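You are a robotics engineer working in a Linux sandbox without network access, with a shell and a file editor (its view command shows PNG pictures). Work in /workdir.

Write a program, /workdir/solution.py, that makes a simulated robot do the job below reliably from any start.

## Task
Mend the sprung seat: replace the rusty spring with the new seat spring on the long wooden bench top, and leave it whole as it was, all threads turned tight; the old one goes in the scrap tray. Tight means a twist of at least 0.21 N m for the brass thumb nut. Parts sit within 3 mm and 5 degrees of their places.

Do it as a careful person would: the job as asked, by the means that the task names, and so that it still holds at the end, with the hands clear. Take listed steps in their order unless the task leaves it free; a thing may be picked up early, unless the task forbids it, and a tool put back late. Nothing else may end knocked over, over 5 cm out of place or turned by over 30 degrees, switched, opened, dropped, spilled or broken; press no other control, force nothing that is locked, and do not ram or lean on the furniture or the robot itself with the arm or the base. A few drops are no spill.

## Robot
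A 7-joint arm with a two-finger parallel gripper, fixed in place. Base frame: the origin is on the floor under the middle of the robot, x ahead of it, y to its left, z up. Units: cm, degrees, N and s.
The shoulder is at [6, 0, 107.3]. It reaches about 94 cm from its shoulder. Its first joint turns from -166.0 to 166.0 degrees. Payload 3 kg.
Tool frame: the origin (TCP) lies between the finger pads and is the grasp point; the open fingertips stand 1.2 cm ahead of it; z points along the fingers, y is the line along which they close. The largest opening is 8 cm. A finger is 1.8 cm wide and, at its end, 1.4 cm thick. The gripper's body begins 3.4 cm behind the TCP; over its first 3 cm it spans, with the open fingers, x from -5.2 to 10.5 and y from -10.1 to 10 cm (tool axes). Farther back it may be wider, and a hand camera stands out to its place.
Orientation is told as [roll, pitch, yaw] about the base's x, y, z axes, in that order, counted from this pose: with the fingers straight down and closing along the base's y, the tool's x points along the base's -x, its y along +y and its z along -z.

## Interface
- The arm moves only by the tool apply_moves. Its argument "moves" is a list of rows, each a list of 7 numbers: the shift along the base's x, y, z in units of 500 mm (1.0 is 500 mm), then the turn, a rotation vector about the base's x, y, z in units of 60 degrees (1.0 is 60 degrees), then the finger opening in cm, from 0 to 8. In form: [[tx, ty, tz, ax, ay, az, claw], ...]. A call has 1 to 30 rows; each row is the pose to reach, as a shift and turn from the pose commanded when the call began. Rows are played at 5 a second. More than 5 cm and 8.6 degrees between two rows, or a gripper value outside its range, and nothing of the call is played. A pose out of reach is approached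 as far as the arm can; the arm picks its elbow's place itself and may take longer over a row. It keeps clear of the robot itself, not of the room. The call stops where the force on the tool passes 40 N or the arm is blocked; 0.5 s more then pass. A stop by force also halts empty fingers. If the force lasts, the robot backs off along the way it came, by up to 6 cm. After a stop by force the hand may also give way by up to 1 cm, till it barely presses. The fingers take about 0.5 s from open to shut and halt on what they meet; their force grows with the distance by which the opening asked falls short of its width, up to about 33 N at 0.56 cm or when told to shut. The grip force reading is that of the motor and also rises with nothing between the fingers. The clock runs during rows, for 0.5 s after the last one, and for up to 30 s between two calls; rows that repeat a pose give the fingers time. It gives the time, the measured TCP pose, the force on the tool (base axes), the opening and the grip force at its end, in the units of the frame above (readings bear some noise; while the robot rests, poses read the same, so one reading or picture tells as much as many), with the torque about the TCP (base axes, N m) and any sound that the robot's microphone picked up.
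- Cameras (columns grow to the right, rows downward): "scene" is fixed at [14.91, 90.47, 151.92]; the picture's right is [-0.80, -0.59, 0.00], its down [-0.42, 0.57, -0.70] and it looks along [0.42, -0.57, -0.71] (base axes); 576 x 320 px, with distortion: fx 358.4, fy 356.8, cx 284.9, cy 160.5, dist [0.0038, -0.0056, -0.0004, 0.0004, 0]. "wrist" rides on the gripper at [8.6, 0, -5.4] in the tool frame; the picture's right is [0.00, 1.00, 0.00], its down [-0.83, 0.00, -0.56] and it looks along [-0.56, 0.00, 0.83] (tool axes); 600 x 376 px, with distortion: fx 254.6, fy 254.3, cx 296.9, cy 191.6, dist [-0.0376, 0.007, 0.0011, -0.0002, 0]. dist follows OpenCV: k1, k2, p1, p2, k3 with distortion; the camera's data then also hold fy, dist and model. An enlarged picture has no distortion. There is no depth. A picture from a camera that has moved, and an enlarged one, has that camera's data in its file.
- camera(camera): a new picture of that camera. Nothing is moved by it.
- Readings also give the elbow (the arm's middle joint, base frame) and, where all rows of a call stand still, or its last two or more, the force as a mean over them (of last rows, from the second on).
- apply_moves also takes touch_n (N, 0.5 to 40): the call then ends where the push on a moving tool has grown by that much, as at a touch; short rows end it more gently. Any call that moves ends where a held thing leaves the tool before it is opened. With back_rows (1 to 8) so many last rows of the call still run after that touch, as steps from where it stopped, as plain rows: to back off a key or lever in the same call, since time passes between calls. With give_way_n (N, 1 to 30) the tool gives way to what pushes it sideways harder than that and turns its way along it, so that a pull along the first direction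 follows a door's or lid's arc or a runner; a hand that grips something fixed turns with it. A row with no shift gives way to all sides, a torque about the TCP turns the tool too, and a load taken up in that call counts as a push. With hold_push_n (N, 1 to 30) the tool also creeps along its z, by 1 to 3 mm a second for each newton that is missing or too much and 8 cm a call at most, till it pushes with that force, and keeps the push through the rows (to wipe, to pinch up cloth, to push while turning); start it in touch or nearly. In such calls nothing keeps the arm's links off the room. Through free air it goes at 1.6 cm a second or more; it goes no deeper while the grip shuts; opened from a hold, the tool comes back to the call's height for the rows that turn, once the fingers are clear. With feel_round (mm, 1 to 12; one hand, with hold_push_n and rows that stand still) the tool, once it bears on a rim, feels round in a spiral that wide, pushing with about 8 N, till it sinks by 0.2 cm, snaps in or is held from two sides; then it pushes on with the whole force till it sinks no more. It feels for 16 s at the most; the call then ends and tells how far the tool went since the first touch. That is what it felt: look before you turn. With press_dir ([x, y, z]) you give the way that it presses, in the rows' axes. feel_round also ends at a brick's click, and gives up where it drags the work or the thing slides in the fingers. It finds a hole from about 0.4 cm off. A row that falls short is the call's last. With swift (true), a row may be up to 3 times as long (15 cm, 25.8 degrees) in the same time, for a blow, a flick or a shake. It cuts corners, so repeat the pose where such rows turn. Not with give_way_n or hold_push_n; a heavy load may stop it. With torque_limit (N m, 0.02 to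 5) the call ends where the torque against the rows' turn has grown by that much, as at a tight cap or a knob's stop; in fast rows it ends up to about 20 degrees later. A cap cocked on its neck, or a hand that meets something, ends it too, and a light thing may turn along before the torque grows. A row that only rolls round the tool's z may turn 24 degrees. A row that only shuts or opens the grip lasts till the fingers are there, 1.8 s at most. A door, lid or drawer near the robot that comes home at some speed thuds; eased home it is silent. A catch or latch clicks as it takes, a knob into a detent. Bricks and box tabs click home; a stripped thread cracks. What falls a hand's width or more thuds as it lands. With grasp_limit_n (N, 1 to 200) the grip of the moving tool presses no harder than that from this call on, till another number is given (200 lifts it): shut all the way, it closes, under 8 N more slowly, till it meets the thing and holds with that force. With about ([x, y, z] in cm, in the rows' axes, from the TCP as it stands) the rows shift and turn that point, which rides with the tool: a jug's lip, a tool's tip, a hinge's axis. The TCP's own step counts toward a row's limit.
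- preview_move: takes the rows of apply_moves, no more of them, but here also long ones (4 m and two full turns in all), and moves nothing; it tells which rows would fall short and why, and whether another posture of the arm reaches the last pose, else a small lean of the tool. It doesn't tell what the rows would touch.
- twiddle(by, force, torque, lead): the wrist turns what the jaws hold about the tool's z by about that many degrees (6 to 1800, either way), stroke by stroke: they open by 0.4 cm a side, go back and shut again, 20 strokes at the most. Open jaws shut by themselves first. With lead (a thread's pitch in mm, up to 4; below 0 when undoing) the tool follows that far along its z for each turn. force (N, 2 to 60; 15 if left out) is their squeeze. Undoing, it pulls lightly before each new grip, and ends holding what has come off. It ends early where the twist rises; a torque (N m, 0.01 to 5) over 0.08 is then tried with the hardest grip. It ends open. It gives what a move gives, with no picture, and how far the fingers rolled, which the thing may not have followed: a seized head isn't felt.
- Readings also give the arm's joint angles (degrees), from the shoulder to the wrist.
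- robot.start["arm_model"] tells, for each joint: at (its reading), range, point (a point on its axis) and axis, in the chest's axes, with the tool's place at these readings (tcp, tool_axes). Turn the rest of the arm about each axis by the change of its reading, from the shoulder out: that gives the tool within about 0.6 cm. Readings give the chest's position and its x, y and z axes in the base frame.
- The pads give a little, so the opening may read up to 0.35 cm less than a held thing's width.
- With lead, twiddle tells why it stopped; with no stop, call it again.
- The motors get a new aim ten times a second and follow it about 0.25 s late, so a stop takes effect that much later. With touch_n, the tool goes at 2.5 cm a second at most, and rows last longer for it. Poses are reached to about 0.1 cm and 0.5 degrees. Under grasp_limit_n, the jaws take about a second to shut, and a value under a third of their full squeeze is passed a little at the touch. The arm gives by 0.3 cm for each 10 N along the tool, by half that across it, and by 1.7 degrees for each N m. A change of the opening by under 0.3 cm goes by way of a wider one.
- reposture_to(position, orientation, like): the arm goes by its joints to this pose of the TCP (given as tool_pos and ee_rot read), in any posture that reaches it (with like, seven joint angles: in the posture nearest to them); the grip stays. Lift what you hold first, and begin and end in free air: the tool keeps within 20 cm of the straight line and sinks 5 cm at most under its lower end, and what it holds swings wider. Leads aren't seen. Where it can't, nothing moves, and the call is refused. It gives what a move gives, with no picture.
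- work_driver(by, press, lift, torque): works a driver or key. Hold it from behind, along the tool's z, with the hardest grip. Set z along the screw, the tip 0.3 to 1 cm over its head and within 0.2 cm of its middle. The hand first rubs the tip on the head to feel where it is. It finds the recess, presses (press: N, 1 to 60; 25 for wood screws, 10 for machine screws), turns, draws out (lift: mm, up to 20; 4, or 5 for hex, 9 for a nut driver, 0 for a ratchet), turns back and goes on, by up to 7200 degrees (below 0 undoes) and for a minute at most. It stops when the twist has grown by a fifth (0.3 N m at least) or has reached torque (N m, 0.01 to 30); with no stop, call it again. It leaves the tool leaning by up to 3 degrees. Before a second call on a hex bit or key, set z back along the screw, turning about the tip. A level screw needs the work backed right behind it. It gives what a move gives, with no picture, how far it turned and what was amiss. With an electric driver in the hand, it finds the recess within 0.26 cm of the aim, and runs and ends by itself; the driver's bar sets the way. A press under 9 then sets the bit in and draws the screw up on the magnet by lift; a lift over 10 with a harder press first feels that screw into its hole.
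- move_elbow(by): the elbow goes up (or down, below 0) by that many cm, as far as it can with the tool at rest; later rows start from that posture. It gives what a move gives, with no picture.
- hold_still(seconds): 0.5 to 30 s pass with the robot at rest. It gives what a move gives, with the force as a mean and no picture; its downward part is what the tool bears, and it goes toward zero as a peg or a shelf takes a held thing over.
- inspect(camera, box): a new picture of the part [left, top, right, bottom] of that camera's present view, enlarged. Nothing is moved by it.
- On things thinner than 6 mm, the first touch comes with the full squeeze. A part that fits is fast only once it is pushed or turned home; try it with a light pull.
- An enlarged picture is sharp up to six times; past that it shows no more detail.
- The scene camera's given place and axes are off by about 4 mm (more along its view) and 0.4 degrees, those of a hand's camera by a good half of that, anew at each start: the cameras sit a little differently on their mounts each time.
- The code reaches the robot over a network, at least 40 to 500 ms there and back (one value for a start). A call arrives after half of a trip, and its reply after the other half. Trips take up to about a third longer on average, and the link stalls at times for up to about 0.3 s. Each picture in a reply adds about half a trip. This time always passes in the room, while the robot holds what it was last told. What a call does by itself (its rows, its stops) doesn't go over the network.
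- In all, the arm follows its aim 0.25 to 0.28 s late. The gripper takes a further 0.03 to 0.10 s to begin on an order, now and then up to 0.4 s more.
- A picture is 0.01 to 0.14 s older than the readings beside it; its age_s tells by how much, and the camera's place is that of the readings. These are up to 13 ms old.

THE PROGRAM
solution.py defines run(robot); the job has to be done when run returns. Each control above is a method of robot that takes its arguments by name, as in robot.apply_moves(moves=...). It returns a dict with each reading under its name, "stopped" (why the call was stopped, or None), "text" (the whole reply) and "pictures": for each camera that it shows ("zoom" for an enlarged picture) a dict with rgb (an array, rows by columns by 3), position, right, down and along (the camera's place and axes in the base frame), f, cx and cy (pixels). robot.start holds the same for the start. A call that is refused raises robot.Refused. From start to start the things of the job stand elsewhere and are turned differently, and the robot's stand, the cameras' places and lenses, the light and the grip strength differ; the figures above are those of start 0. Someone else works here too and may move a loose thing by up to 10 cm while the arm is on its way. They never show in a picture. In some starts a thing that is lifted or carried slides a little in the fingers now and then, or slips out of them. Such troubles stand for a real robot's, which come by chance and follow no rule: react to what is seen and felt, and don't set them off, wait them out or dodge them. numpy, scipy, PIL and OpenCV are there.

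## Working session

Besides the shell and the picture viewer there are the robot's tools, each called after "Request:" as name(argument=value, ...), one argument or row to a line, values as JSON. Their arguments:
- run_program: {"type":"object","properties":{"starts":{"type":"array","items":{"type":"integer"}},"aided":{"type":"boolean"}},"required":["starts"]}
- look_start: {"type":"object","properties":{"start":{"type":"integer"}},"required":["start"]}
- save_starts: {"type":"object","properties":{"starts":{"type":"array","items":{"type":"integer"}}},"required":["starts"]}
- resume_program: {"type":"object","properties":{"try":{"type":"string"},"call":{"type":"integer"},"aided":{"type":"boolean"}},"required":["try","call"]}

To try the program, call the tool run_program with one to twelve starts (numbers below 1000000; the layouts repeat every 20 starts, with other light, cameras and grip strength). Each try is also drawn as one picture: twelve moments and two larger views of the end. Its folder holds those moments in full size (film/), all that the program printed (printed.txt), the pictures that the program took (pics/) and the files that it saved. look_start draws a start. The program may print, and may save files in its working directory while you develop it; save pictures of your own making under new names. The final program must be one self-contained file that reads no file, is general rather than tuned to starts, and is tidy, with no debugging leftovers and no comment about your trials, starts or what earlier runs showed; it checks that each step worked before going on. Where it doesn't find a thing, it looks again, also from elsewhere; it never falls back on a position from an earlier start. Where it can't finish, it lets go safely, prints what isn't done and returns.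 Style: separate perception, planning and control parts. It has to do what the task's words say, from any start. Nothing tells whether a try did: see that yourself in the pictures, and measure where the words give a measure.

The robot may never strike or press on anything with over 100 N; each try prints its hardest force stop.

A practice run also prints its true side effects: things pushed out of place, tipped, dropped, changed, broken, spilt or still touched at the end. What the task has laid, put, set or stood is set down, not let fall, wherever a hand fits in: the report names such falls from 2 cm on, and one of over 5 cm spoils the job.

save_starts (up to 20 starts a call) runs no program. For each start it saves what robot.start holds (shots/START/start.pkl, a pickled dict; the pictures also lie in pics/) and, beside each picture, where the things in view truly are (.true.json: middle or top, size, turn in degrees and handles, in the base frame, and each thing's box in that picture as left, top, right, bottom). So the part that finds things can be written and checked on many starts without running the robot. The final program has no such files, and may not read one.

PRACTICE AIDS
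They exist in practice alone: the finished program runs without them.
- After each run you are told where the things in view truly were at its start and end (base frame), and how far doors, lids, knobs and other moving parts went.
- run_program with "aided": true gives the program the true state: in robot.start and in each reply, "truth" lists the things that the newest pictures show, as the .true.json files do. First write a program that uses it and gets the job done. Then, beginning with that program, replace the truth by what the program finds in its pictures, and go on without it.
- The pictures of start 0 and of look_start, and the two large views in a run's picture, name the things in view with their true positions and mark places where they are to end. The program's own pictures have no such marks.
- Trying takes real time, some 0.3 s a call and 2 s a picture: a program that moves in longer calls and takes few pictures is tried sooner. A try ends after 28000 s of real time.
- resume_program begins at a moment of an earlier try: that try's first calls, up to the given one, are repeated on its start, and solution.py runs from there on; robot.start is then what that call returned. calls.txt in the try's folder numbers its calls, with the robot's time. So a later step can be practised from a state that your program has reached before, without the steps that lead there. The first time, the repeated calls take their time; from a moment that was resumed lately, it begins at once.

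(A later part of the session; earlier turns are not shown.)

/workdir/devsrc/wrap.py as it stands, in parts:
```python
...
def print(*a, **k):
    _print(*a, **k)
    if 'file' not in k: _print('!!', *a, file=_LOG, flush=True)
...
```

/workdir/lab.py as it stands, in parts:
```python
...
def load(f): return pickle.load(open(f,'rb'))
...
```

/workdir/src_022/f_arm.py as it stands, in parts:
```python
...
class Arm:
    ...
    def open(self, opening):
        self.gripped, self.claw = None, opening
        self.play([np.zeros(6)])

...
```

```bash
cd /workdir && cat src/g_look.py; cat devsrc/wrap.py; cat devsrc/scen2.py; cat lg.sh; cat ed.py; ls runs
```

```text
# ======================================================================================
# Looking about: where the things are
# ======================================================================================

SURE = 0.53         # the likeness from which a thing counts as seen
LIKELY = 0.42       # from which it is worth a closer look, or counts as still lying where it fell
FAINT = 0.25        # from which it is worth a closer look after a fall


class Lookout:
    """Takes the hand camera round, and keeps what is known of the bench."""

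    def __init__(self, arm):
        self.arm = arm
        self.mount = arm.tool.inverse() @ camera_pose(arm.robot.start["pictures"]["wrist"])
        self.wood = self.terrain = self.seat = None
        self.things = []

    def others(self, thing):
        return [other for other in self.things if other is not thing]

    def ground(self, without=None, margin=1.0):
        return self.terrain.ground(self.others(without), margin)

    def support(self, thing):
        """The ground on which a thing may rest: the bench, and the bigger things."""
        bigger = [other for other in self.things if other.kind.length > thing.kind.length]
        return self.terrain.ground(bigger, clutter=False)

    def on_seat(self, x, level):
        return self.seat.pose @ Pose((x, 0, level))

    def view(self):
        return View(self.arm.picture(), self.arm.tool, self.arm.opening, self.mount, self.wood)

    def go(self, tool):
        """Takes the empty hand to a pose, well over everything on the way."""
        path = route(self.ground(margin=1.5), self.arm.aim, tool, hand_points(self.arm.claw), 2.5)
        self.arm.travel([*path, stance(tool)], BRISK)

    def look_at(self, target, distance, side=0.0, lean=0.0):
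        """A view of a target, as a list: empty where the arm can't get one."""
        tool = viewpoint(self.ground(margin=1.5), self.mount, target, distance, side, lean)
        if tool is None:
            return []
        self.go(tool)
        return [self.view()]

    def sweep(self):
        """Views from high up, across all that the arm reaches."""
        for away, side in product((42, 58), (15, 45, -15, 75, -45)):
            tool = aimed(SHOULDER + turn(Z * side) @ X * away + Z * 6, side)
            here = stance(self.arm.aim)
            self.arm.travel([here + np.eye(6)[2] * max(0, tool.p[2] - here[2]), stance(tool)], BRISK)
            yield self.view()

    def survey(self):
        """Finds the seat, learns from it how the camera sits on the hand, and maps the bench."""
        self.arm.open(8.0)
        for first in self.sweep():
            pose = spot_seat(first)
            if pose is not None:
                break
        else:
            raise Failure("the seat wasn't found")
        pose = Pose(pose.p, turn(Z * wrap(pose.yaw, bearing(pose.p) - 90, 180)))
        self.wood, self.seat = first.wood, Thing(SEAT, pose)
        self.bar = Thing(BAR, self.on_seat(0, BAR_LEVEL))
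        self.things = [self.seat, self.bar]
        self.terrain = Terrain(pose.p, pose.p[2] - BOARD_LEVEL)
        views = []
        for distance, side, lean in ((30, 0, 0), (21, -20, 20), (21, -75, 0), (20, -15, 0), (21, 60, 0), (24, 150, 0)):
            views += self.look_at(pose(Z * 3), distance, side, lean)
        self.mount, pose = fit_mount(views, self.mount, whole_seat_edges, pose)
        if backing(views, whole_seat_edges, pose) < 0.55:
            raise Mishap("the views of the seat don't agree")
        self.seat.pose, self.bar.pose = pose, pose @ Pose(Z * BAR_LEVEL)
        self.nuts = [Thing(NUT, self.on_seat(x, NUT_LEVEL)) for x in (-STUD_X, STUD_X)]
        self.rusty = Thing(RUSTY_SPRING, pose)
        self.things += [*self.nuts, self.rusty]
        self.terrain = Terrain(pose.p, pose.p[2] - BOARD_LEVEL)
        for x in (-26, 26):
            views += self.look_at(pose((x, -6, -BOARD_LEVEL)), 40)
        for view in views:
            self.terrain.carve(view)
        self.terrain.explain(self.seat)
        self.spring, self.tray = (self.discover(kind, views[-2:]) for kind in (NEW_SPRING, TRAY))

    def discover(self, kind, views):
        thing = Thing(kind, self.seat.pose)
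        if not self.pursue(thing, views, 55):
            self.hunt(thing, fallen=False)
        self.things.append(thing)
        self.terrain.explain(thing)
        return thing

    def sifted(self, view, thing, place):
        """A view of a place without the known things that stand in front of it, or that look like the thing."""
        blocks = [(other.kind.colour[:2] == thing.kind.colour[:2], other.pose(block)) for other in self.others(thing)
                  for block in other.kind.solids if other.kind not in (SEAT, TRAY)]
        blocks += [(thing.kind in (NEW_SPRING, BAR), self.seat.pose(post)) for post in SEAT_POSTS if thing.kind is not SEAT]
        return view.without(block for alike, block in blocks if alike or block[:, 2].max() > place[2] + 1 and
                            np.linalg.norm(block - view.camera.p, axis=1).min() < np.linalg.norm(place - view.camera.p) - 3)

    def homes(self, thing):
        """The free places on the seat where a thing of its kind slips over a stud or the boss."""
        places = {NUT: [(x, NUT_LEVEL + THREAD_LENGTH) for x in (-STUD_X, STUD_X)], BAR: [(0, BAR_LEVEL)],
                  NEW_SPRING: [(0, 0)], RUSTY_SPRING: [(0, 0)]}.get(thing.kind, [])
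        poses = [self.on_seat(*place) for place in places]
        return [pose for pose in poses if all(spacing(other.pose.p, pose.p) > 1 for other in self.others(thing)
                                              if other.kind.body is thing.kind.body)]

    def landing(self, thing, pose):
        """Where a thing most likely comes to rest when it is let go at a pose."""
        homes = [home for home in self.homes(thing) if spacing(home.p, pose.p) < 0.7]
        return homes[0] if homes else resting(thing.kind, pose, self.support(thing))

    def confirm(self, thing, views, pose=None):
        """Whether views show a thing at or very near a pose (else its last); notes where exactly."""
        if not views:
            return False
        pose = pose or thing.pose
        views = [self.sifted(view, thing, pose(thing.kind.middle)) for view in views]
        fit = refine(views, thing.kind, pose)
        seen = likeness(views, thing.kind, fit) > (LIKELY if fit.tilt > 10 and len(views) == 1 else SURE)
        if seen:
            thing.pose, thing.fallen = fit, False
        return seen

    def candidates(self, thing, view, near, radius, fallen):
        """The poses at which a view may show a thing, each with its likeness."""
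        kind = thing.kind
        poses = search(self.sifted(view, thing, near), kind, self.support(thing), near, radius, fallen)
        return [(likeness([self.sifted(view, thing, pose(kind.middle))], kind, pose), pose)
                for pose in poses + self.homes(thing)]

    def best_pose(self, thing, views, guess, fallen):
        """The pose near a guess that fits several views best; one in which it rests counts for more."""
        kind, place = thing.kind, guess(thing.kind.middle)
        sifted = [self.sifted(view, thing, place) for view in views]
        free = tumbled(sifted, kind, place) if fallen else []
        level = [guess] + [resting(kind, pose, self.support(thing)) for pose in free]
        level += [pose for view in views for _, pose in self.candidates(thing, view, place, 3, fallen)]
        rated = [(pose, 0) for pose in free] + [(refine(sifted, kind, pose), 0.08) for pose in level]
        return max(rated, key=lambda entry: likeness(sifted, kind, entry[0]) + entry[1])[0]

    def pursue(self, thing, views, radius, fallen=False):
        """Searches views for a thing, and looks from three sides at what may be it."""
        kind = thing.kind
        found = [entry for view in views for entry in self.candidates(thing, view, thing.middle, radius, fallen)]
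        for score, guess in sorted(found, key=lambda entry: -entry[0])[:3]:
            if score > (FAINT if fallen else LIKELY):
                closer = [view for side in (-75, 75, 0) for view in self.look_at(guess(kind.middle), self.near(kind), side)]
                if len(closer) > 1 and self.confirm(thing, closer, self.best_pose(thing, closer, guess, fallen)):
                    return True
        return False

    def hunt(self, thing, fallen):
        """Searches round a thing's last place from several sides, then the whole bench."""
        last = at_height(thing.middle, self.terrain.bench + 3)
        for distance, side in ((30, 0), (30, 80), (32, -80), (34, 160)):
            if self.pursue(thing, self.look_at(last, distance, side), 22, fallen):
                return
        if not any(self.pursue(thing, [view], 65, fallen) for view in self.sweep()):
            raise Failure(f"the {thing.kind.name} wasn't found")

    @staticmethod
    def near(kind):
        """The distance for a close look."""
        return 16 + 0.3 * kind.length

    def locate(self, thing):
        """Finds a loose thing, which may have been moved or have fallen."""
        if thing.fallen or not self.confirm(thing, self.look_at(thing.middle, self.near(thing.kind))):
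            self.hunt(thing, fallen=thing is not self.tray)

    def seat_in_place(self, view):
        views = [view.without(thing.pose(block) for thing in self.others(self.seat) for block in thing.kind.solids)]
        pose = self.seat.pose
        fit = refine(views, SEAT, pose)
        return backing(views, board_edges, fit) > 0.45 and spacing(fit.p, pose.p) < 0.25 and abs(wrap(fit.yaw - pose.yaw)) < 1

    def locate_seat(self):
        """Makes sure of the seat's place; what stands on it moves with it."""
        before = self.seat.pose
        views = self.look_at(before(Z * 3), 24)
        if views and self.seat_in_place(views[0]):
            return
        riders = [thing for thing in self.others(self.seat)
                  if np.all(np.abs(before.inverse()(thing.middle)[:2]) < (15, 10))]
        if not self.confirm(self.seat, views):
            self.hunt(self.seat, fallen=False)
        views = [view for side in (-60, 0, 60) for view in self.look_at(self.seat.pose(Z * 3), 22, side)]
        fit = refine(views, SEAT, self.seat.pose)
        self.seat.pose = Pose(fit.p, turn(Z * wrap(fit.yaw, before.yaw, 180)))
        for thing in riders:
            thing.pose = self.seat.pose @ before.inverse() @ thing.pose




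# ---- development log ----
import pickle as _pk, traceback as _tb, sys as _sys
np.set_printoptions(precision=2, suppress=True, linewidth=200)
_S = dict(n=0, truth={}, arm=None, clock=0, pics=True)
_LOG = open('log.txt', 'w')
_print = print
def print(*a, **k):
    _print(*a, **k)
    if 'file' not in k: _print('!!', *a, file=_LOG, flush=True)
def _log(*a):
    print(f"{_S['clock']:6.1f}", *a, file=_LOG, flush=True)
def _tr(name, near):
    c = [t for t in _S['truth'].get('last') or [] if t['name'] == name.replace('new ', '')]
    if not c: return None
    return min(c, key=lambda t: np.linalg.norm(np.array(t.get('centre', t.get('top'))) - near))
def _cmp(kind, pose):
    mid = pose(Z * {'mounting bar': 1.6, 'sprung seat': 0.75, 'scrap tray': .4}.get(kind.name, kind.middle[2]))
    t = _tr(kind.name, mid)
    if t is None: return f"at{mid} tilt{pose.tilt:.0f}"
    return f"at{mid} tilt{pose.tilt:.0f}/{t.get('tilt')} err{mid - t.get('centre', t.get('top'))}" + (f" dyaw{wrap(pose.yaw - t['yaw'], 0, 180):.1f}" if kind.period else '')
def _wrap(cls, name, after):
    old = getattr(cls, name)
    def new(self, *a, **k):
        r = old(self, *a, **k); after(self, r, *a, **k); return r
    setattr(cls, name, new)
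class _Robot:
    def __init__(s, r): s.r = r; s.start = r.start; s.Refused = r.Refused
    def __getattr__(s, n):
        f = getattr(s.r, n)
        def g(**k):
            r = f(**k)
            if 'clock' in r: _S['clock'] = r['clock']
            if n == 'camera': _S['truth']['last'] = r.get('truth')
            if n == 'apply_moves':
                o = {a: b for a, b in k.items() if a != 'moves'}
                if _S.get('step', '').startswith('tighten') and len(k['moves']) == 3 and abs(k['moves'][-1][5]) > .01:
                    _S.setdefault('tw', []).append(r['ft_torque'][2])
                if r['stopped'] or 'short' in r['text']:
                    _log('  move', o, r['tool_pos'], r['ee_rot'], 'F', r['force'], 'T', r['ft_torque'][2], 'op', r['opening'], (r['stopped'] or r['text'][-200:])[11:70].replace('\n', ' '))
                if 'sound' in r['text'] or 'hear' in r['text']:
                    _log('  SOUND', [l for l in r['text'].split('\n') if 'sound' in l or 'hear' in l])
            return r
        return g
def _saveview(self, v):
    _S['n'] += 1; n = _S['n']
    cv2.imwrite(f'v{n:03d}.png', v.picture['rgb'][:, :, ::-1])
    p = {k: x for k, x in v.picture.items() if k != 'rgb'}
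    _pk.dump(dict(pic=p, tool=(v.tool.p, v.tool.R), opening=self.arm.opening, mount=(self.mount.p, self.mount.R), wood=v.wood,
                  truth=_S['truth'].get('last'), things=[(t.kind.name, t.pose.p, t.pose.R) for t in self.things]), open(f'v{n:03d}.pkl', 'wb'))
_wrap(Lookout, 'view', _saveview)
_old_like = likeness
def likeness(views, kind, pose):
    r = _old_like(views, kind, pose); _S['like'] = r; return r
_wrap(Lookout, 'confirm', lambda s, r, thing, views, pose=None: _log(f"v{_S['n']} confirm", thing.kind.name, r, f"{_S.get('like', 0):.2f}" if views else 'NOVIEW', _cmp(thing.kind, thing.pose) if r else ''))
_wrap(Lookout, 'survey', lambda s, r: _log('survey seat', s.seat.pose.p, round(s.seat.pose.yaw, 1)))
_wrap(Lookout, 'seat_in_place', lambda s, r, v: r or _log(f"v{_S['n']} SEAT NOT IN PLACE", refine([v], SEAT, s.seat.pose).p - s.seat.pose.p, backing([v], board_edges, refine([v], SEAT, s.seat.pose))))
_old_see = see_in_hand
def see_in_hand(view, kind, expected, tilts=()):
    r = _old_see(view, kind, expected, tilts); _S['see'] = (r[0].p - expected.p, rotvec(r[0].R @ expected.R.T)[1].round(), round(r[1], 2), len(tilts) > 1); return r
_wrap(Hand, 'take', lambda s, r, t: _log(f"v{_S['n']} take", t.kind.name, 'held', s.held.p, 'op', s.arm.opening, 'stance', stance(s.arm.tool)[3:].round(), 'free', *_S['see'], _cmp(t.kind, s.arm.tool @ s.held)))
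_wrap(Hand, 'check_grip', lambda s, r: _log(f"v{_S['n']} grip", *_S['see'], _cmp(s.thing.kind, s.arm.tool @ s.held)))
_wrap(Hand, 'lower', lambda s, r, goal: _log('lowered', round(r, 2), 'off', (s.arm.tool @ s.held).p - goal.p))
_old_do = Job.do
def _do(self, name, step):
    _log('==', name); _S['step'] = name; r = _old_do(self, name, step)
    if _S.get('tw'): _log('twists', _S.pop('tw'))
    return r
Job.do = _do
_run = run
def run(robot):
    try:
        _run(_Robot(robot))
    except Exception:
        print(_tb.format_exc())
    _log('end')
_old_parking = parking
def parking(kind, held, spots, ground, now):
    r = _old_parking(kind, held, spots, ground, now)
    _log('park', r[0].p.round(), 'tilt', round(r[0].tilt), 'stance', stance(r[1])[3:].round()); return r


# ---- practice scenario: the whole job, with parts let go in mid-carry ----
_real_carry = Hand.carry
def _carry(self, tool):
    step = _S['step']
    if step not in _S['drops']:
        return _real_carry(self, tool)
    _S['drops'].remove(step)
    arm, kind = self.arm, self.thing.kind
    arm.feel_to(tool_pose(self.way_to(tool, CLEARANCE)[0]), SLOW, TUG)
    path = self.way_to(tool, CLEARANCE)
    g = self.lookout.terrain.ground(self.lookout.others(self.thing), 0.0)
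    foot = kind.bulk[kind.bulk[:, 2] == 0]
    rough = np.array([np.ptp(g((tool_pose(v) @ self.held)(foot))) > 0.6 for v in path])
    rough[:2] = False
    i = _S['rng'].choice(np.flatnonzero(rough)) if rough.any() and _S['rng'].random() < .8 else _S['rng'].integers(2, 40)
    _log('DROP', kind.name, 'rough share', rough.mean().round(2), 'at', i)
    arm.follow(path[:i], STEADY, touch_n=BRUSH)
    way = unit(path[i][:3] - path[i - 1][:3])
    arm.gripped = None; arm.claw = kind.width + 0.4
    arm.play([np.append(way * 0.4 * k, [0, 0, 0]) for k in (1, 2, 3)])
    raise Mishap('(practice) let go')
Hand.carry = _carry
_whole = _run
def _scenario(robot):
    _S['rng'] = np.random.default_rng(int(robot.start['pictures']['wrist']['rgb'].astype(np.int64).sum()))
    names = [name for name, _ in Job(robot).steps()][1:9]
    _S['drops'] = list(_S['rng'].choice(names, 3, replace=False))
    _whole(robot)
_run = _scenario
#!/bin/bash
sed -E "s/the force on the tool changed.*/touch/; s/the torque grew.*/torque/; s/'//g; s/brass thumb //; s/  +/ /g; s/\[ /[/g; s/ False at/ at/; s/confirm/cf/" $1/log.txt | sed -n "${2:-1},${3:-400}p" | cut -c1-210
def sub(f,a,b):
    f='/workdir/src/'+f if '/' not in f else f
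    s=open(f).read(); assert s.count(a)==1,(f,a,s.count(a)); open(f,'w').write(s.replace(a,b))
def between(f,a,b,new):
    f='/workdir/src/'+f if '/' not in f else f
    s=open(f).read(); i=s.index(a); j=s.index(b,i) if b else len(s); open(f,'w').write(s[:i]+new+s[j:])
003_start1
004_start1
005_start1
006_start1
007_start1
008_start1
009_start13
009_start15
009_start3
009_start6
009_start7
009_start9
010_start1
011_start1
012_start3
013_start3
014_start13
014_start3
014_start6
015_start0
015_start11
015_start17
015_start19
015_start2
015_start4
015_start5
015_start8
016_start2
016_start5
017_start0
017_start1
017_start10
017_start12
017_start17
017_start18
017_start4
017_start7
018_start17
019_start10
019_start17
019_start23
019_start26
019_start29
019_start31
019_start33
019_start34
019_start35
019_start36
019_start39
019_start7
020_start9
021_start14
021_start16
021_start29
021_start33
021_start35
021_start40
021_start41
021_start42
021_start43
021_start44
021_start45
021_start48
022_start14
022_start29
022_start33
022_start35
022_start56
022_start60
022_start61
022_start62
022_start64
022_start65
022_start68
022_start70
023_start80
023_start81
023_start82
023_start83
023_start84
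023_start85
023_start86
023_start87
023_start88
023_start89
023_start91
023_start92
024_start100
024_start101
024_start102
024_start103
024_start104
024_start105
025_start104
026_start102
027_start0
028_start0
```

```bash
cd /workdir && cat devsrc/scen3.py; head -50 runs/028_start0/printed.txt | cut -c1-200; cat t35.py
```

```text
def run(robot):
    arm = Arm(robot); rng = np.random.default_rng(int(robot.start['tool_pos'][0] * 100))
    print(posture(arm.tool.p, arm.tool.R), arm.reading['joint angles'])
    arm.travel([stance(aimed(np.array([45, 0, 100.]), 0))], BRISK)
    for i in range(36):
        while True:
            p = SHOULDER + turn(Z * rng.uniform(-25, 20)) @ X * rng.uniform(32, 66); p[2] = 90
            lean = turn(Z * rng.uniform(0, 360)) @ X * rng.uniform(15, 50) * (i % 3 > 0)
            tool = tool_pose([*p, *lean[:2], rng.uniform(0, 360) * (i % 3 > 0)])
            if awkwardness(tool) < np.inf: break
        line = stance(arm.aim) + np.linspace(0, 1, 21)[:, None] * (stance(tool) - stance(arm.aim))
        worst = slack(line[:, :3], np.array([tool_pose(v).R for v in line])).min()
        ok = arm.follow([stance(tool)], BRISK)
        j = np.array(arm.reading['joint angles'])
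        t0 = arm.reading['clock']; p0 = arm.tool
        arm.reading = robot.move_elbow(by=20); j2 = np.array(arm.reading['joint angles'])
        if i == 0: print(arm.reading['text'])
        print(i, int(ok), 'way', round(worst), 'want', posture(tool.p, tool.R)[0].round().astype(int), 'got', j.round().astype(int), 'then', j2.round().astype(int), round(arm.reading['clock'] - t0, 1), np.linalg.norm(arm.tool.p - p0.p).round(2), str(arm.reading.get('out of reach, approached as far as the arm can') or '')[:60], file=_LOG, flush=True)
(array([ 78.93,  -7.72,   0.  , 128.99,  -0.  ,  58.73,  78.93]), array([ 13.87,  40.24, 126.83])) [78.0, -7.7, 0.9, 129.1, 0.1, 58.7, 78.8]
clock: 7.8
tool_pos: [61.57, -15.01, 89.9]
ee_rot: [0.0, 0.0, 0.0]
force: [-0.4, 0.1, 0.1]
ft_torque: [0.02, -0.01, 0.0]
opening: 8.0
grasp_force: 0.1
joint angles: [19.2, 22.3, -34.9, 121.1, 19.0, 41.9, -28.0]
elbow: [24.84, 1.61, 133.91]
out of reach, approached as far as the arm can: row 1
chest position: [-0.02, -0.01, 107.3]
chest axes: [[1.0, 0.0, 0.0], [0.0, 1.0, 0.0], [0.0, 0.0, 1.0]]
# plan the whole righting of fallen things, offline
from t28 import *
rng=np.random.default_rng(0)
for run,a,b,k,t in landings('023_*'):
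    if t['tilt']<3 or (int(run[-2:])%2)!=int(sys.argv[1]): continue
    far=V(run,a); vs=[V(run,n) for n in range(a+1,a+4)]; L=outlook(far); c=np.array(t['centre'])+Z*zoff(far)
    L.terrain,_=terrain(run,12)
    mine=[x for x in far.things if x.kind is k]; me=mine[0 if k is not NUT or a<21 else 1]
    g=max(L.candidates(me,far,c,4,True),key=lambda e:e[0])[1]
    me.pose=L.best_pose(me,vs,g,True); out=f"{run[-2:]} {k.name[:7]} {me.pose.tilt:.0f} @{L.seat.pose.inverse()(me.middle).round()}"
    for cycle in range(4):
        t0=time.time(); ways=grips(me,L.ground(me)); loose=not ways; ways=ways or grips(me,L.ground(me,.5)) or grips(me,L.ground(me,0)); d1=time.time()-t0
        if not ways: out+=' NO GRIP'; break
        tool,held=ways[0]; t0=time.time()
        spots=parking_spots(k,L.terrain.room(L.others(me)),L.terrain.bench,tool,L.seat.pose)
        try: goal,t2=parking(k,held,spots,L.ground(me),tool)
        except Mishap: out+=' NO PARK'; break
        out+=f" |{'!' if loose else ''} pick {180-tool.tilt:.0f}{'d' if tool.R[2,0]<0 else 'u'} y{stance(tool)[5]:.0f} a{awkwardness(tool):.0f} put {180-t2.tilt:.0f}{'d' if t2.R[2,0]<0 else 'u'} y{stance(t2)[5]:.0f} a{awkwardness(t2):.0f} ->{goal.tilt:.0f} ({d1:.0f}+{time.time()-t0:.0f}s)"
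        me.pose=resting(k,t2@held,L.support(me))
        if me.pose.tilt<5: break
    print(out,flush=True)
```

```bash
cd /workdir && ./lg.sh runs/024_start100 | grep -v "grip \[" | head -120
```

```text
 0.0 == find the parts
 46.5 v12 cf new seat spring True 0.73 at[48.72 66.35 76.66] tilt0/0 err[0.02 -0.05 0.16]
 62.8 v15 cf scrap tray True 0.76 at[57.64 11.75 74.56] tilt0/None err[-0.06 0.05 0.16] dyaw0.1
 62.8 survey seat [67.55 40.17 79.76] -95.9
 62.8 == take the first nut off
 153.7 v17 take nut held [-0.05 0.03 1.5 ] op 3.06 stance [0. -0. 0.] free [0.08 -0.01 -0.04] 1.0 0.89 at[68.51 48.65 86.91] tilt0/0 err[0.01 0.05 0.21]
 155.6 park [46. 38. 74.] tilt 0 stance [-0. -0. 0.]
 175.9 move {touch_n: 6.0} [45.6, 38.11, 75.68] [0.0, -0.1, 0.0] F [-0.5, -1.1, 1.3] T -0.01 op 3.06 row 11: touch
 177.3 move {touch_n: 6.0} [45.57, 38.1, 75.68] [0.0, -0.1, 0.0] F [-0.1, -0.3, 1.7] T -0.03 op 3.06 row 4: touch
 177.3 lowered 0.01 off [0.07 -0.04 0.01]
 180.2 v21 cf nut True 0.82 at[45.67 38.09 75.06] tilt0/0 err[0.07 -0.01 0.16]
 180.2 == take the second nut off
 267.9 v23 take nut held [0.01 0.05 1.44] op 3.06 stance [0. -0. 0.] free [0.13 0.01 -0.07] 1.0 0.82 at[66.65 31.75 86.91] tilt0/0 err[0.05 0.05 0.21]
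 269.8 park [44. 30. 74.] tilt 0 stance [0. -0. 0.]
 271.8 DROP nut rough share 0.37 at 5
!! take the second nut off: (practice) let go
 291.6 v27 cf nut True 0.85 at[61.09 31.93 80.66] tilt180/180 err[-0.01 0.03 0.16]
 301.0 v29 cf nut True 0.91 at[61.04 31.87 80.66] tilt180/180 err[-0.06 -0.03 0.16]
 302.3 v30 cf nut True 0.90 at[61.07 31.93 80.66] tilt180/180 err[-0.03 0.03 0.16]
 306.3 v31 cf nut True 0.64 at[60.48 31.78 80.66] tilt180/180 err[-0.62 -0.12 0.16]
!! take the second nut off: it is no longer where it was
 312.9 v33 cf nut False 0.35 
 327.3 v37 cf nut True 0.87 at[61.07 31.91 80.66] tilt180/180 err[-0.03 0.01 0.16]
 334.7 v38 cf nut True 0.91 at[61.05 31.91 80.66] tilt180/180 err[-0.05 0.01 0.16]
 338.7 v39 cf nut True 0.68 at[60.54 31.79 80.66] tilt180/180 err[-0.56 -0.11 0.16]
 343.0 v40 take nut held [-0.3 -0.29 0.18] op 3.03 stance [8. -47. 10.] free [0.52 0. -0.16] 7.0 0.13 at[60.67 31.55 80.66] tilt180/178 err[-0.63 -0.45 0.16]
 343.0 park [44. 29. 76.] tilt 94 stance [20. 33. -32.]
 357.8 move {touch_n: 6.0} [44.37, 30.0, 76.68] [0.2, 38.2, -31.4] F [0.4, -1.0, 0.5] T -0.01 op 3.03 row 10: touch
 359.1 move {touch_n: 6.0} [44.37, 30.0, 76.64] [0.2, 38.2, -31.4] F [-0.3, 0.2, -0.5] T 0.04 op 3.03 row 3: touch
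 359.1 lowered -1.78 off [1.15 0.23 -1.8 ]
 378.4 v47 cf nut True 0.77 at[43.61 30.46 75.7 ] tilt90/90 err[0.01 0.06 0.2 ]
!! take the second nut off: it doesnt stand upright
 390.8 v49 cf nut True 0.76 at[43.58 30.45 75.7 ] tilt90/90 err[-0.02 0.05 0.2 ]
 392.1 v50 cf nut True 0.75 at[43.58 30.45 75.7 ] tilt90/90 err[-0.02 0.05 0.2 ]
 396.6 v51 cf nut True 0.78 at[43.44 30.63 75.7 ] tilt90/90 err[-0.16 0.23 0.2 ]
 400.9 v52 take nut held [-0.79 -0.02 1.05] op 3.08 stance [-19. -23. -33.] free [0.1 -0. -0.12] -1.0 0.63 at[43.41 30.54 75.7 ] tilt90/90 err[-0.19 0.14 0.1 ]
 400.9 park [44. 30. 75.] tilt 26 stance [23. 25. -41.]
 410.5 move {touch_n: 6.0} [43.76, 29.91, 76.05] [1.5, 34.0, -41.0] F [0.9, -0.4, 0.3] T 0.04 op 3.08 row 14: touch
 411.7 move {touch_n: 6.0} [43.75, 29.9, 76.05] [1.5, 34.0, -41.0] F [1.1, -0.2, 0.3] T -0.04 op 3.08 row 3: touch
 411.7 lowered 0.16 off [-0.15 -0.29 0.16]
 431.3 v59 cf nut True 0.80 at[43.96 29.44 75.06] tilt0/0 err[-0.04 -0.06 0.16]
 431.3 == lift the bar off
 439.7 v60 cf mounting bar True 0.73 at[67.57 40.18 86.36] tilt0/0 err[-0.03 -0.02 0.16] dyaw0.0
 440.9 v61 cf mounting bar True 0.73 at[67.55 40.19 86.36] tilt0/0 err[-0.05 -0.01 0.16] dyaw0.0
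 443.3 v62 cf mounting bar True 0.84 at[67.55 40.23 86.36] tilt0/0 err[-0.05 0.03 0.16] dyaw-0.0
 447.8 v63 take mounting bar held [-0.08 0.03 2.04] op 3.28 stance [-0. -0. -6.] free [0.02 0. -0.02] 0.0 0.72 at[67.57 40.24 86.36] tilt0/0 err[-0.03 0.04 0.16] dyaw0.1
 447.8 park [38. 44. 74.] tilt 0 stance [0. 0. 174.]
 450.8 DROP mounting bar rough share 0.83 at 14
!! lift the bar off: (practice) let go
 474.6 v67 cf mounting bar True 0.89 at[48.29 40.27 78.59] tilt17/17 err[-0.01 -0.03 0.19] dyaw0.0
 483.5 v68 cf mounting bar True 0.81 at[48.25 40.27 78.59] tilt17/17 err[-0.05 -0.03 0.19] dyaw0.1
 484.8 v69 cf mounting bar True 0.78 at[48.26 40.29 78.59] tilt17/17 err[-0.04 -0.01 0.19] dyaw0.1
 486.8 v70 cf mounting bar True 0.84 at[48.2 40.23 78.59] tilt17/17 err[-0.1 -0.07 0.19] dyaw0.1
 491.1 v71 take mounting bar held [-0.15 0.02 2.04] op 3.29 stance [-2. -17. 38.] free [-0.02 0. 0.03] 0.0 0.8 at[48.14 40.33 78.59] tilt17/17 err[-0.16 0.03 0.19] dyaw0.1
 491.1 park [38. 44. 74.] tilt 0 stance [0. 0. -6.]
 502.0 move {touch_n: 6.0} [37.45, 44.23, 78.05] [0.1, 0.4, -5.8] F [-0.3, -0.3, -3.0] T -0.03 op 3.29 row 3: touch
 503.1 move {touch_n: 6.0} [37.48, 44.19, 78.05] [0.1, 0.5, -5.6] F [0.6, 0.9, -2.0] T 0.0 op 3.29 row 2: touch
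 503.1 lowered 1.83 off [0.06 0.03 1.86]
!! lift the bar off: it bears on something
 503.1 park [38. 44. 74.] tilt 0 stance [0. 0. -6.]
 507.7 move {touch_n: 6.0} [37.36, 44.17, 77.93] [0.4, 0.3, -5.7] F [0.1, -0.9, -2.0] T -0.03 op 3.29 row 3: touch
 509.0 move {touch_n: 6.0} [37.31, 44.14, 77.95] [0.0, 0.5, -5.6] F [-0.3, -1.1, -0.8] T -0.02 op 3.29 row 4: touch
 509.0 lowered 1.56 off [0.02 -0.02 1.74]
 510.4 move {touch_n: 6.0} [37.25, 44.13, 77.98] [-0.3, 0.7, -5.4] F [-0.2, -0.5, -3.5] T 0.0 op 3.29 row 2: touch
 511.6 move {touch_n: 6.0} [37.32, 44.1, 78.0] [-0.3, 0.7, -5.3] F [-1.0, -0.3, -2.0] T 0.0 op 3.29 row 3: touch
 530.5 v81 cf mounting bar True 0.92 at[37.4 44.28 75.76] tilt0/0 err[0. -0.02 0.16] dyaw-0.2
 539.5 v82 cf mounting bar True 0.89 at[37.39 44.34 75.76] tilt0/0 err[-0.01 0.04 0.16] dyaw-0.3
 539.5 == put the rusty spring in the scrap tray
 542.8 v83 cf scrap tray True 0.73 at[57.64 11.75 74.56] tilt0/None err[-0.06 0.05 0.16] dyaw0.1
 545.8 v84 cf rusty spring True 0.86 at[67.55 40.17 82.26] tilt0/0 err[-0.05 -0.03 0.16]
 547.1 v85 cf rusty spring True 0.89 at[67.55 40.17 82.26] tilt0/0 err[-0.05 -0.03 0.16]
 549.1 v86 cf rusty spring True 0.89 at[67.53 40.17 82.26] tilt0/0 err[-0.07 -0.03 0.16]
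 553.6 v87 take rusty spring held [0.06 0.02 4.23] op 3.66 stance [-0. -0. 30.] free [-0. 0.05 -0.03] -1.0 0.87 at[67.51 40.18 82.26] tilt0/0 err[-0.09 -0.02 0.16]
 576.0 move {touch_n: 6.0} [57.82, 11.84, 78.79] [-0.2, -0.1, -1.2] F [-0.6, 0.4, 0.6] T 0.01 op 3.66 row 11: touch
 577.2 move {touch_n: 6.0} [57.76, 11.7, 78.81] [-0.3, -0.1, -1.2] F [-1.0, 0.1, 0.7] T 0.0 op 3.66 row 3: touch
 577.2 lowered 0.02 off [0.06 -0.05 0.03]
 580.2 v91 cf rusty spring True 0.79 at[57.69 11.74 77.06] tilt0/0 err[-0.01 0.04 0.16]
 581.7 v92 cf scrap tray True 0.76 at[57.66 11.74 74.56] tilt0/None err[-0.04 0.04 0.16] dyaw0.1
 583.0 v93 cf rusty spring True 0.78 at[57.7 11.72 77.06] tilt0/0 err[-0. 0.02 0.16]
 583.0 == fit the new spring
 589.4 v95 cf new seat spring True 0.74 at[48.71 66.36 76.66] tilt0/0 err[0.01 -0.04 0.16]
 593.4 v96 cf new seat spring True 0.72 at[48.72 66.38 76.66] tilt0/0 err[0.02 -0.02 0.16]
 597.9 v97 take new seat spring held [-0.13 0. 4.33] op 3.61 stance [0. -0. -20.] free [0.04 -0.01 -0.09] -1.0 0.62 at[48.81 66.41 76.66] tilt0/0 err[0.01 0.01 0.16]
 622.8 move {touch_n: 6.0} [67.4, 40.09, 84.08] [0.4, 0.0, -5.9] F [-0.4, -0.4, 0.4] T 0.01 op 3.61 row 12: touch
 624.2 move {touch_n: 6.0} [67.41, 40.1, 84.08] [0.3, -0.2, -5.9] F [-0.8, -0.7, 0.1] T -0.03 op 3.61 row 4: touch
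 624.2 lowered -0.13 off [-0. -0.06 -0.13]
 631.0 v102 cf new seat spring True 0.72 at[67.41 40.21 82.26] tilt0/0 err[-0.09 0.01 0.16]
 631.0 == put the bar back
 635.5 v104 cf mounting bar True 0.89 at[37.38 44.35 75.76] tilt0/0 err[-0.02 0.05 0.16] dyaw-0.3
 640.1 v105 cf mounting bar True 0.89 at[37.41 44.31 75.76] tilt0/0 err[0.01 0.01 0.16] dyaw-0.2
 644.7 v106 take mounting bar held [0.07 0.04 2.09] op 3.31 stance [0. 0. 176.] free [0.03 -0. -0.02] 0.0 0.88 at[37.41 44.24 75.76] tilt0/0 err[0.01 -0.06 0.16] dyaw-0.3
 670.0 move {touch_n: 6.0} [67.62, 40.19, 86.82] [0.0, -0.3, -5.9] F [-0.1, 0.1, -2.1] T 0.06 op 3.31 row 17: touch
 671.2 move {touch_n: 6.0} [67.63, 40.23, 86.86] [-0.3, -0.1, -5.9] F [-0.4, 0.4, -2.7] T 0.02 op 3.31 row 3: touch
 671.2 lowered -0.02 off [0.02 0.09 0.01]
 677.5 v111 cf mounting bar True 0.58 at[67.59 40.26 86.36] tilt0/0 err[-0.01 0.06 0.16] dyaw0.1
 677.5 == screw the first nut on
 682.6 v114 cf nut True 0.78 at[45.62 38.08 75.06] tilt0/0 err[0.02 -0.02 0.16]
 685.5 v115 cf nut True 0.79 at[45.64 38.08 75.06] tilt0/0 err[0.04 -0.02 0.16]
 690.0 v116 take nut held [0.07 0.05 1.46] op 3.05 stance [-0. -0. 0.] free [0.02 -0.03 0.02] 1.0 0.85 at[45.65 38.08 75.06] tilt0/0 err[0.05 0.08 0.16]
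 692.0 DROP nut rough share 0.39 at 36
!! screw the first nut on: (practice) let go
 722.3 v120 cf nut True 0.85 at[61.83 47.71 80.66] tilt180/180 err[0.03 0.01 0.16]
 733.7 v123 cf nut True 0.87 at[61.81 47.77 80.66] tilt180/180 err[0.01 0.07 0.16]
 738.5 v124 cf nut True 0.73 at[61.29 47.7 80.66] tilt180/180 err[-0.51 0. 0.16]
 742.7 v125 take nut held [-0.28 0.22 0.1 ] op 3.07 stance [8. -47. 10.] free [-0.76 0.02 0.48] 1.0 0.27 at[61.31 47.91 80.66] tilt180/180 err[-0.49 0.11 0.16]
!! screw the first nut on: it cant be put on from this grip
 742.7 park [47. 54. 76.] tilt 94 stance [20. -32. 211.]
 757.9 move {touch_n: 6.0} [46.89, 53.88, 76.42] [-0.4, 38.0, -148.8] F [0.4, 0.5, -1.1] T 0.01 op 3.08 row 11: touch
 759.2 move {touch_n: 6.0} [46.8, 53.95, 76.4] [0.1, 37.7, -148.6] F [-0.4, -0.7, -0.5] T -0.01 op 3.07 row 4: touch
 759.2 lowered 0.75 off [0.25 -0.04 0.71]
 760.6 move {touch_n: 6.0} [46.83, 53.95, 76.39] [0.1, 37.7, -148.6] F [-0.8, 0.3, 0.2] T 0.02 op 3.07 row 2: touch
 761.9 move {touch_n: 6.0} [46.82, 53.95, 76.39] [0.1, 37.7, -148.6] F [-0.5, 0.4, 0.2] T 0.01 op 3.07 row 3: touch
 783.9 v132 cf nut True 0.78 at[48.05 53.45 75.7 ] tilt90/90 err[-0.05 0.05 0.1 ]
 795.2 v135 cf nut True 0.81 at[48.03 53.47 75.7 ] tilt90/90 err[-0.07 0.07 0.1 ]
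 798.0 v136 cf nut True 0.80 at[48.08 53.46 75.7 ] tilt90/90 err[-0.02 0.06 0.1 ]
 802.3 v137 take nut held [0.85 0.03 0.79] op 3.13 stance [-14. 13. 26.] free [0.01 0. -0. ] -1.0 0.84 at[48.12 53.48 75.7 ] tilt90/90 err[0.02 0.08 0.1 ]
!! screw the first nut on: it cant be put on from this grip
 802.3 park [48. 54. 75.] tilt 42 stance [14. -27. 27.]
 810.8 move {touch_n: 6.0} [47.4, 54.02, 76.02] [-0.1, -29.8, 27.2] F [0.0, -0.4, 1.2] T 0.0 op 3.12 row 14: touch
 812.2 move {touch_n: 6.0} [47.37, 54.01, 75.99] [0.0, -30.1, 27.0] F [-0.6, -1.1, 0.4] T 0.01 op 3.12 row 4: touch
```

```bash
cd /workdir && ls runs/024_start100 | grep -v "^v" ; cat mont.py; cat show.sh; grep -n "zm" -r runs/024_start100/*.txt | head; python - <<'E'
import pickle,glob
for f in sorted(glob.glob('/workdir/runs/024_start100/v*.pkl')):
    d=pickle.load(open(f,'rb'))
    t=[x for x in d['truth'] or [] if 'zm' in x['name'] or 'tension' in x['name']]
    if t: print(f[-8:-4], [(x['name'],x.get('centre'),x.get('yaw')) for x in t])
E
```

```text
calls.txt
film
film.png
log.txt
pics
printed.txt
solution.py
import sys
from PIL import Image
out=sys.argv[1]; cols=int(sys.argv[2]); sc=float(sys.argv[3]); ims=[Image.open(f).convert('RGB') for f in sys.argv[4:]]
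ims=[i.resize((int(i.size[0]*sc),int(i.size[1]*sc)),Image.LANCZOS) for i in ims]
w=max(i.size[0] for i in ims); h=max(i.size[1] for i in ims)
M=Image.new('RGB',(w*cols,h*((len(ims)+cols-1)//cols)))
for k,i in enumerate(ims): M.paste(i,((k%cols)*w,(k//cols)*h))
M.save(out)
#!/bin/bash
d=$(ls -d runs/*_start* | tail -1); [ -n "$3" ] && d=$3
sed 's/; the commanded.*//; s/stopped in row/STOP/; s/the force on the tool changed by as much as was asked/touch/' $d/printed.txt | sed -n "${1:-1},${2:-60}p" | cut -c1-260
v002 [('tension spring', [44.7, 46.5, 74.9], -103.0)]
v003 [('tension spring', [44.7, 46.5, 74.9], -103.0)]
v004 [('tension spring', [44.7, 46.5, 74.9], -103.0)]
v005 [('tension spring', [44.7, 46.5, 74.9], -103.0)]
v006 [('tension spring', [44.7, 46.5, 74.9], -103.0)]
v007 [('tension spring', [44.7, 46.5, 74.9], -103.0)]
v008 [('tension spring', [44.7, 46.5, 74.9], -103.0)]
v009 [('tension nut', [63.5, -13.5, 75.6], -90.0), ('tension spring', [44.7, 46.5, 74.9], -103.0)]
v010 [('tension spring', [44.7, 46.5, 74.9], -103.0)]
v011 [('tension spring', [44.7, 46.5, 74.9], -103.0)]
v012 [('tension spring', [44.7, 46.5, 74.9], -103.0)]
v013 [('tension nut', [63.5, -13.5, 75.6], -90.0), ('tension spring', [44.7, 46.5, 74.9], -103.0)]
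v014 [('tension nut', [63.5, -13.5, 75.6], -90.0)]
v015 [('tension nut', [63.5, -13.5, 75.6], -90.0)]
v016 [('tension spring', [44.7, 46.5, 74.9], -103.0)]
v017 [('tension spring', [44.7, 46.5, 74.9], -103.0)]
v018 [('tension spring', [44.7, 46.5, 74.9], -103.0)]
v019 [('tension spring', [44.7, 46.5, 74.9], -103.0)]
v020 [('tension spring', [44.7, 46.5, 74.9], -103.0)]
v021 [('tension spring', [44.7, 46.5, 74.9], -103.0)]
v022 [('tension spring', [44.7, 46.5, 74.9], -103.0)]
v023 [('tension spring', [44.7, 46.5, 74.9], -103.0)]
v024 [('tension spring', [44.7, 46.5, 74.9], -103.0)]
v025 [('tension spring', [44.7, 46.5, 74.9], -103.0)]
v026 [('tension spring', [44.7, 46.5, 74.9], -103.0)]
v027 [('tension spring', [44.7, 46.5, 74.9], -103.0)]
v028 [('tension spring', [44.7, 46.5, 74.9], -103.0)]
v029 [('tension spring', [44.7, 46.5, 74.9], -103.0)]
v030 [('tension spring', [44.7, 46.5, 74.9], -103.0)]
v031 [('tension spring', [44.7, 46.5, 74.9], -103.0)]
v032 [('tension spring', [44.7, 46.5, 74.9], -103.0)]
v033 [('tension spring', [44.7, 46.5, 74.9], -103.0)]
v034 [('tension spring', [44.7, 46.5, 74.9], -103.0)]
v035 [('tension spring', [44.7, 46.5, 74.9], -103.0)]
v036 [('tension spring', [44.7, 46.5, 74.9], -103.0)]
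v037 [('tension spring', [44.7, 46.5, 74.9], -103.0)]
v038 [('tension spring', [44.7, 46.5, 74.9], -103.0)]
v039 [('tension spring', [44.7, 46.5, 74.9], -103.0)]
v040 [('tension spring', [44.7, 46.5, 74.9], -103.0)]
v041 [('tension spring', [44.7, 46.5, 74.9], -103.0)]
v042 [('tension spring', [44.7, 46.5, 74.9], -103.0)]
v043 [('tension spring', [44.7, 46.5, 74.9], -103.0)]
v044 [('tension spring', [44.7, 46.5, 74.9], -103.0)]
v045 [('tension spring', [44.7, 46.5, 74.9], -103.0)]
v046 [('tension spring', [44.7, 46.5, 74.9], -103.0)]
v047 [('tension spring', [44.7, 46.5, 74.9], -103.0)]
v048 [('tension spring', [44.7, 46.5, 74.9], -103.0)]
v049 [('tension spring', [44.7, 46.5, 74.9], -103.0)]
v050 [('tension spring', [44.7, 46.5, 74.9], -103.0)]
v051 [('tension spring', [44.7, 46.5, 74.9], -103.0)]
v052 [('tension spring', [44.7, 46.5, 74.9], -103.0)]
v053 [('tension spring', [44.7, 46.5, 74.9], -103.0)]
v054 [('tension spring', [44.7, 46.5, 74.9], -103.0)]
v055 [('tension spring', [44.7, 46.5, 74.9], -103.0)]
v056 [('tension spring', [44.7, 46.5, 74.9], -103.0)]
v057 [('tension spring', [44.7, 46.5, 74.9], -103.0)]
v058 [('tension spring', [44.7, 46.5, 74.9], -103.0)]
v059 [('tension spring', [44.7, 46.5, 74.9], -103.0)]
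v060 [('tension spring', [44.7, 46.5, 74.9], -103.0)]
v061 [('tension spring', [44.7, 46.5, 74.9], -103.0)]
v062 [('tension spring', [44.7, 46.5, 74.9], -103.0)]
v063 [('tension spring', [44.7, 46.5, 74.9], -103.0)]
v064 [('tension spring', [40.3, 49.2, 74.9], -126.0)]
v065 [('tension spring', [40.3, 49.2, 74.9], -126.0)]
v066 [('tension spring', [40.3, 49.2, 74.9], -126.0)]
v067 [('tension spring', [40.3, 49.2, 74.9], -126.0)]
v068 [('tension spring', [40.3, 49.2, 74.9], -126.0)]
v069 [('tension spring', [40.3, 49.2, 74.9], -126.0)]
v070 [('tension spring', [40.3, 49.2, 74.9], -126.0)]
v071 [('tension spring', [40.2, 49.4, 74.9], -126.0)]
v072 [('tension spring', [40.2, 49.4, 74.9], -126.0)]
v073 [('tension spring', [40.2, 49.4, 74.9], -126.0)]
v074 [('tension spring', [40.2, 49.4, 74.9], -126.0)]
v075 [('tension spring', [40.2, 49.4, 74.9], -126.0)]
v076 [('tension spring', [40.1, 49.4, 74.9], -126.0)]
v077 [('tension spring', [40.1, 49.4, 74.9], -126.0)]
v078 [('tension spring', [44.1, 49.8, 74.9], 120.0)]
v079 [('tension spring', [44.1, 49.8, 74.9], 120.0)]
v080 [('tension spring', [44.1, 49.8, 74.9], 120.0)]
v081 [('tension spring', [44.1, 49.8, 74.9], 120.0)]
v082 [('tension spring', [44.1, 49.8, 74.9], 120.0)]
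v083 [('tension nut', [63.5, -13.5, 75.6], -90.0)]
v084 [('tension spring', [44.1, 49.8, 74.9], 120.0)]
v085 [('tension spring', [44.1, 49.8, 74.9], 120.0)]
v086 [('tension spring', [44.1, 49.8, 74.9], 120.0)]
v087 [('tension spring', [44.1, 49.8, 74.9], 120.0)]
v088 [('tension spring', [44.1, 49.8, 74.9], 120.0)]
v089 [('tension nut', [63.5, -13.5, 75.6], -90.0)]
v090 [('tension nut', [63.5, -13.5, 75.6], -90.0)]
v091 [('tension nut', [63.5, -13.5, 75.6], -90.0)]
v092 [('tension nut', [63.5, -13.5, 75.6], -90.0)]
v093 [('tension nut', [63.5, -13.5, 75.6], -90.0)]
v094 [('tension spring', [44.1, 49.8, 74.9], 120.0)]
v095 [('tension spring', [44.1, 49.8, 74.9], 120.0)]
v096 [('tension spring', [44.1, 49.8, 74.9], 120.0)]
v097 [('tension spring', [44.1, 49.8, 74.9], 120.0)]
v098 [('tension spring', [44.1, 49.8, 74.9], 120.0)]
v099 [('tension spring', [44.1, 49.8, 74.9], 120.0)]
v100 [('tension spring', [44.1, 49.8, 74.9], 120.0)]
v101 [('tension spring', [44.1, 49.8, 74.9], 120.0)]
v102 [('tension spring', [44.1, 49.8, 74.9], 120.0)]
v103 [('tension spring', [44.1, 49.8, 74.9], 120.0)]
v104 [('tension spring', [44.1, 49.8, 74.9], 120.0)]
v105 [('tension spring', [44.1, 49.8, 74.9], 120.0)]
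v106 [('tension spring', [44.1, 49.8, 74.9], 120.0)]
v107 [('tension spring', [44.1, 49.8, 74.9], 120.0)]
v108 [('tension spring', [44.1, 49.8, 74.9], 120.0)]
v109 [('tension spring', [44.1, 49.8, 74.9], 120.0)]
v110 [('tension spring', [44.1, 49.8, 74.9], 120.0)]
v111 [('tension spring', [44.1, 49.8, 74.9], 120.0)]
v112 [('tension spring', [44.1, 49.8, 74.9], 120.0)]
v113 [('tension spring', [44.1, 49.8, 74.9], 120.0)]
v114 [('tension spring', [44.1, 49.8, 74.9], 120.0)]
v115 [('tension spring', [44.1, 49.8, 74.9], 120.0)]
v116 [('tension spring', [44.1, 49.8, 74.9], 120.0)]
v117 [('tension spring', [44.1, 49.8, 74.9], 120.0)]
v118 [('tension spring', [44.1, 49.8, 74.9], 120.0)]
v119 [('tension spring', [44.1, 49.8, 74.9], 120.0)]
v120 [('tension spring', [44.1, 49.8, 74.9], 120.0)]
v121 [('tension spring', [44.1, 49.8, 74.9], 120.0)]
v122 [('tension spring', [44.1, 49.8, 74.9], 120.0)]
v123 [('tension spring', [44.1, 49.8, 74.9], 120.0)]
v124 [('tension spring', [44.1, 49.8, 74.9], 120.0)]
v125 [('tension spring', [44.1, 49.8, 74.9], 120.0)]
v126 [('tension spring', [44.1, 49.8, 74.9], 120.0)]
v127 [('tension spring', [44.1, 49.8, 74.9], 120.0)]
v128 [('tension spring', [44.1, 49.8, 74.9], 120.0)]
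v129 [('tension spring', [44.1, 49.8, 74.9], 120.0)]
v130 [('tension spring', [44.1, 49.8, 74.9], 120.0)]
v131 [('tension spring', [44.1, 49.8, 74.9], 120.0)]
v132 [('tension spring', [44.1, 49.8, 74.9], 120.0)]
v133 [('tension spring', [44.1, 49.8, 74.9], 120.0)]
v134 [('tension spring', [44.1, 49.8, 74.9], 120.0)]
v135 [('tension spring', [44.1, 49.8, 74.9], 120.0)]
v136 [('tension spring', [44.1, 49.8, 74.9], 120.0)]
v137 [('tension spring', [44.1, 49.8, 74.9], 120.0)]
v138 [('tension spring', [44.1, 49.8, 74.9], 120.0)]
v139 [('tension spring', [44.1, 49.8, 74.9], 120.0)]
v140 [('tension spring', [44.1, 49.8, 74.9], 120.0)]
v141 [('tension spring', [44.1, 49.8, 74.9], 120.0)]
v142 [('tension spring', [44.1, 49.8, 74.9], 120.0)]
v143 [('tension spring', [44.1, 49.8, 74.9], 120.0)]
v144 [('tension spring', [44.1, 49.8, 74.9], 120.0)]
v145 [('tension spring', [44.1, 49.8, 74.9], 120.0)]
v146 [('tension spring', [44.1, 49.8, 74.9], 120.0)]
v147 [('tension spring', [44.1, 49.8, 74.9], 120.0)]
v148 [('tension spring', [44.1, 49.8, 74.9], 120.0)]
v149 [('tension spring', [44.1, 49.8, 74.9], 120.0)]
v150 [('tension spring', [44.1, 49.8, 74.9], 120.0)]
v151 [('tension spring', [44.1, 49.8, 74.9], 120.0)]
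v152 [('tension spring', [44.1, 49.8, 74.9], 120.0)]
v153 [('tension spring', [44.1, 49.8, 74.9], 120.0)]
v154 [('tension spring', [44.1, 49.8, 74.9], 120.0)]
v155 [('tension spring', [44.1, 49.8, 74.9], 120.0)]
v156 [('tension spring', [44.1, 49.8, 74.9], 120.0)]
v157 [('tension spring', [44.1, 49.8, 74.9], 120.0)]
v158 [('tension spring', [44.1, 49.8, 74.9], 120.0)]
v159 [('tension spring', [44.1, 49.8, 74.9], 120.0)]
v160 [('tension spring', [44.1, 49.8, 74.9], 120.0)]
v161 [('tension spring', [44.1, 49.8, 74.9], 120.0)]
v162 [('tension spring', [44.1, 49.8, 74.9], 120.0)]
v163 [('tension spring', [44.1, 49.8, 74.9], 120.0)]
v164 [('tension spring', [44.1, 49.8, 74.9], 120.0)]
v165 [('tension spring', [44.1, 49.8, 74.9], 120.0)]
v166 [('tension spring', [44.1, 49.8, 74.9], 120.0)]
v167 [('tension spring', [44.1, 49.8, 74.9], 120.0)]
v168 [('tension spring', [44.1, 49.8, 74.9], 120.0)]
v169 [('tension spring', [44.1, 49.8, 74.9], 120.0)]
v170 [('tension spring', [44.1, 49.8, 74.9], 120.0)]
v171 [('tension nut', [63.5, -13.5, 75.6], -90.0)]
v172 [('tension nut', [63.5, -13.5, 75.6], -90.0)]
v173 [('tension spring', [44.1, 49.8, 74.9], 120.0)]
v174 [('tension spring', [44.1, 49.8, 74.9], 120.0)]
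```

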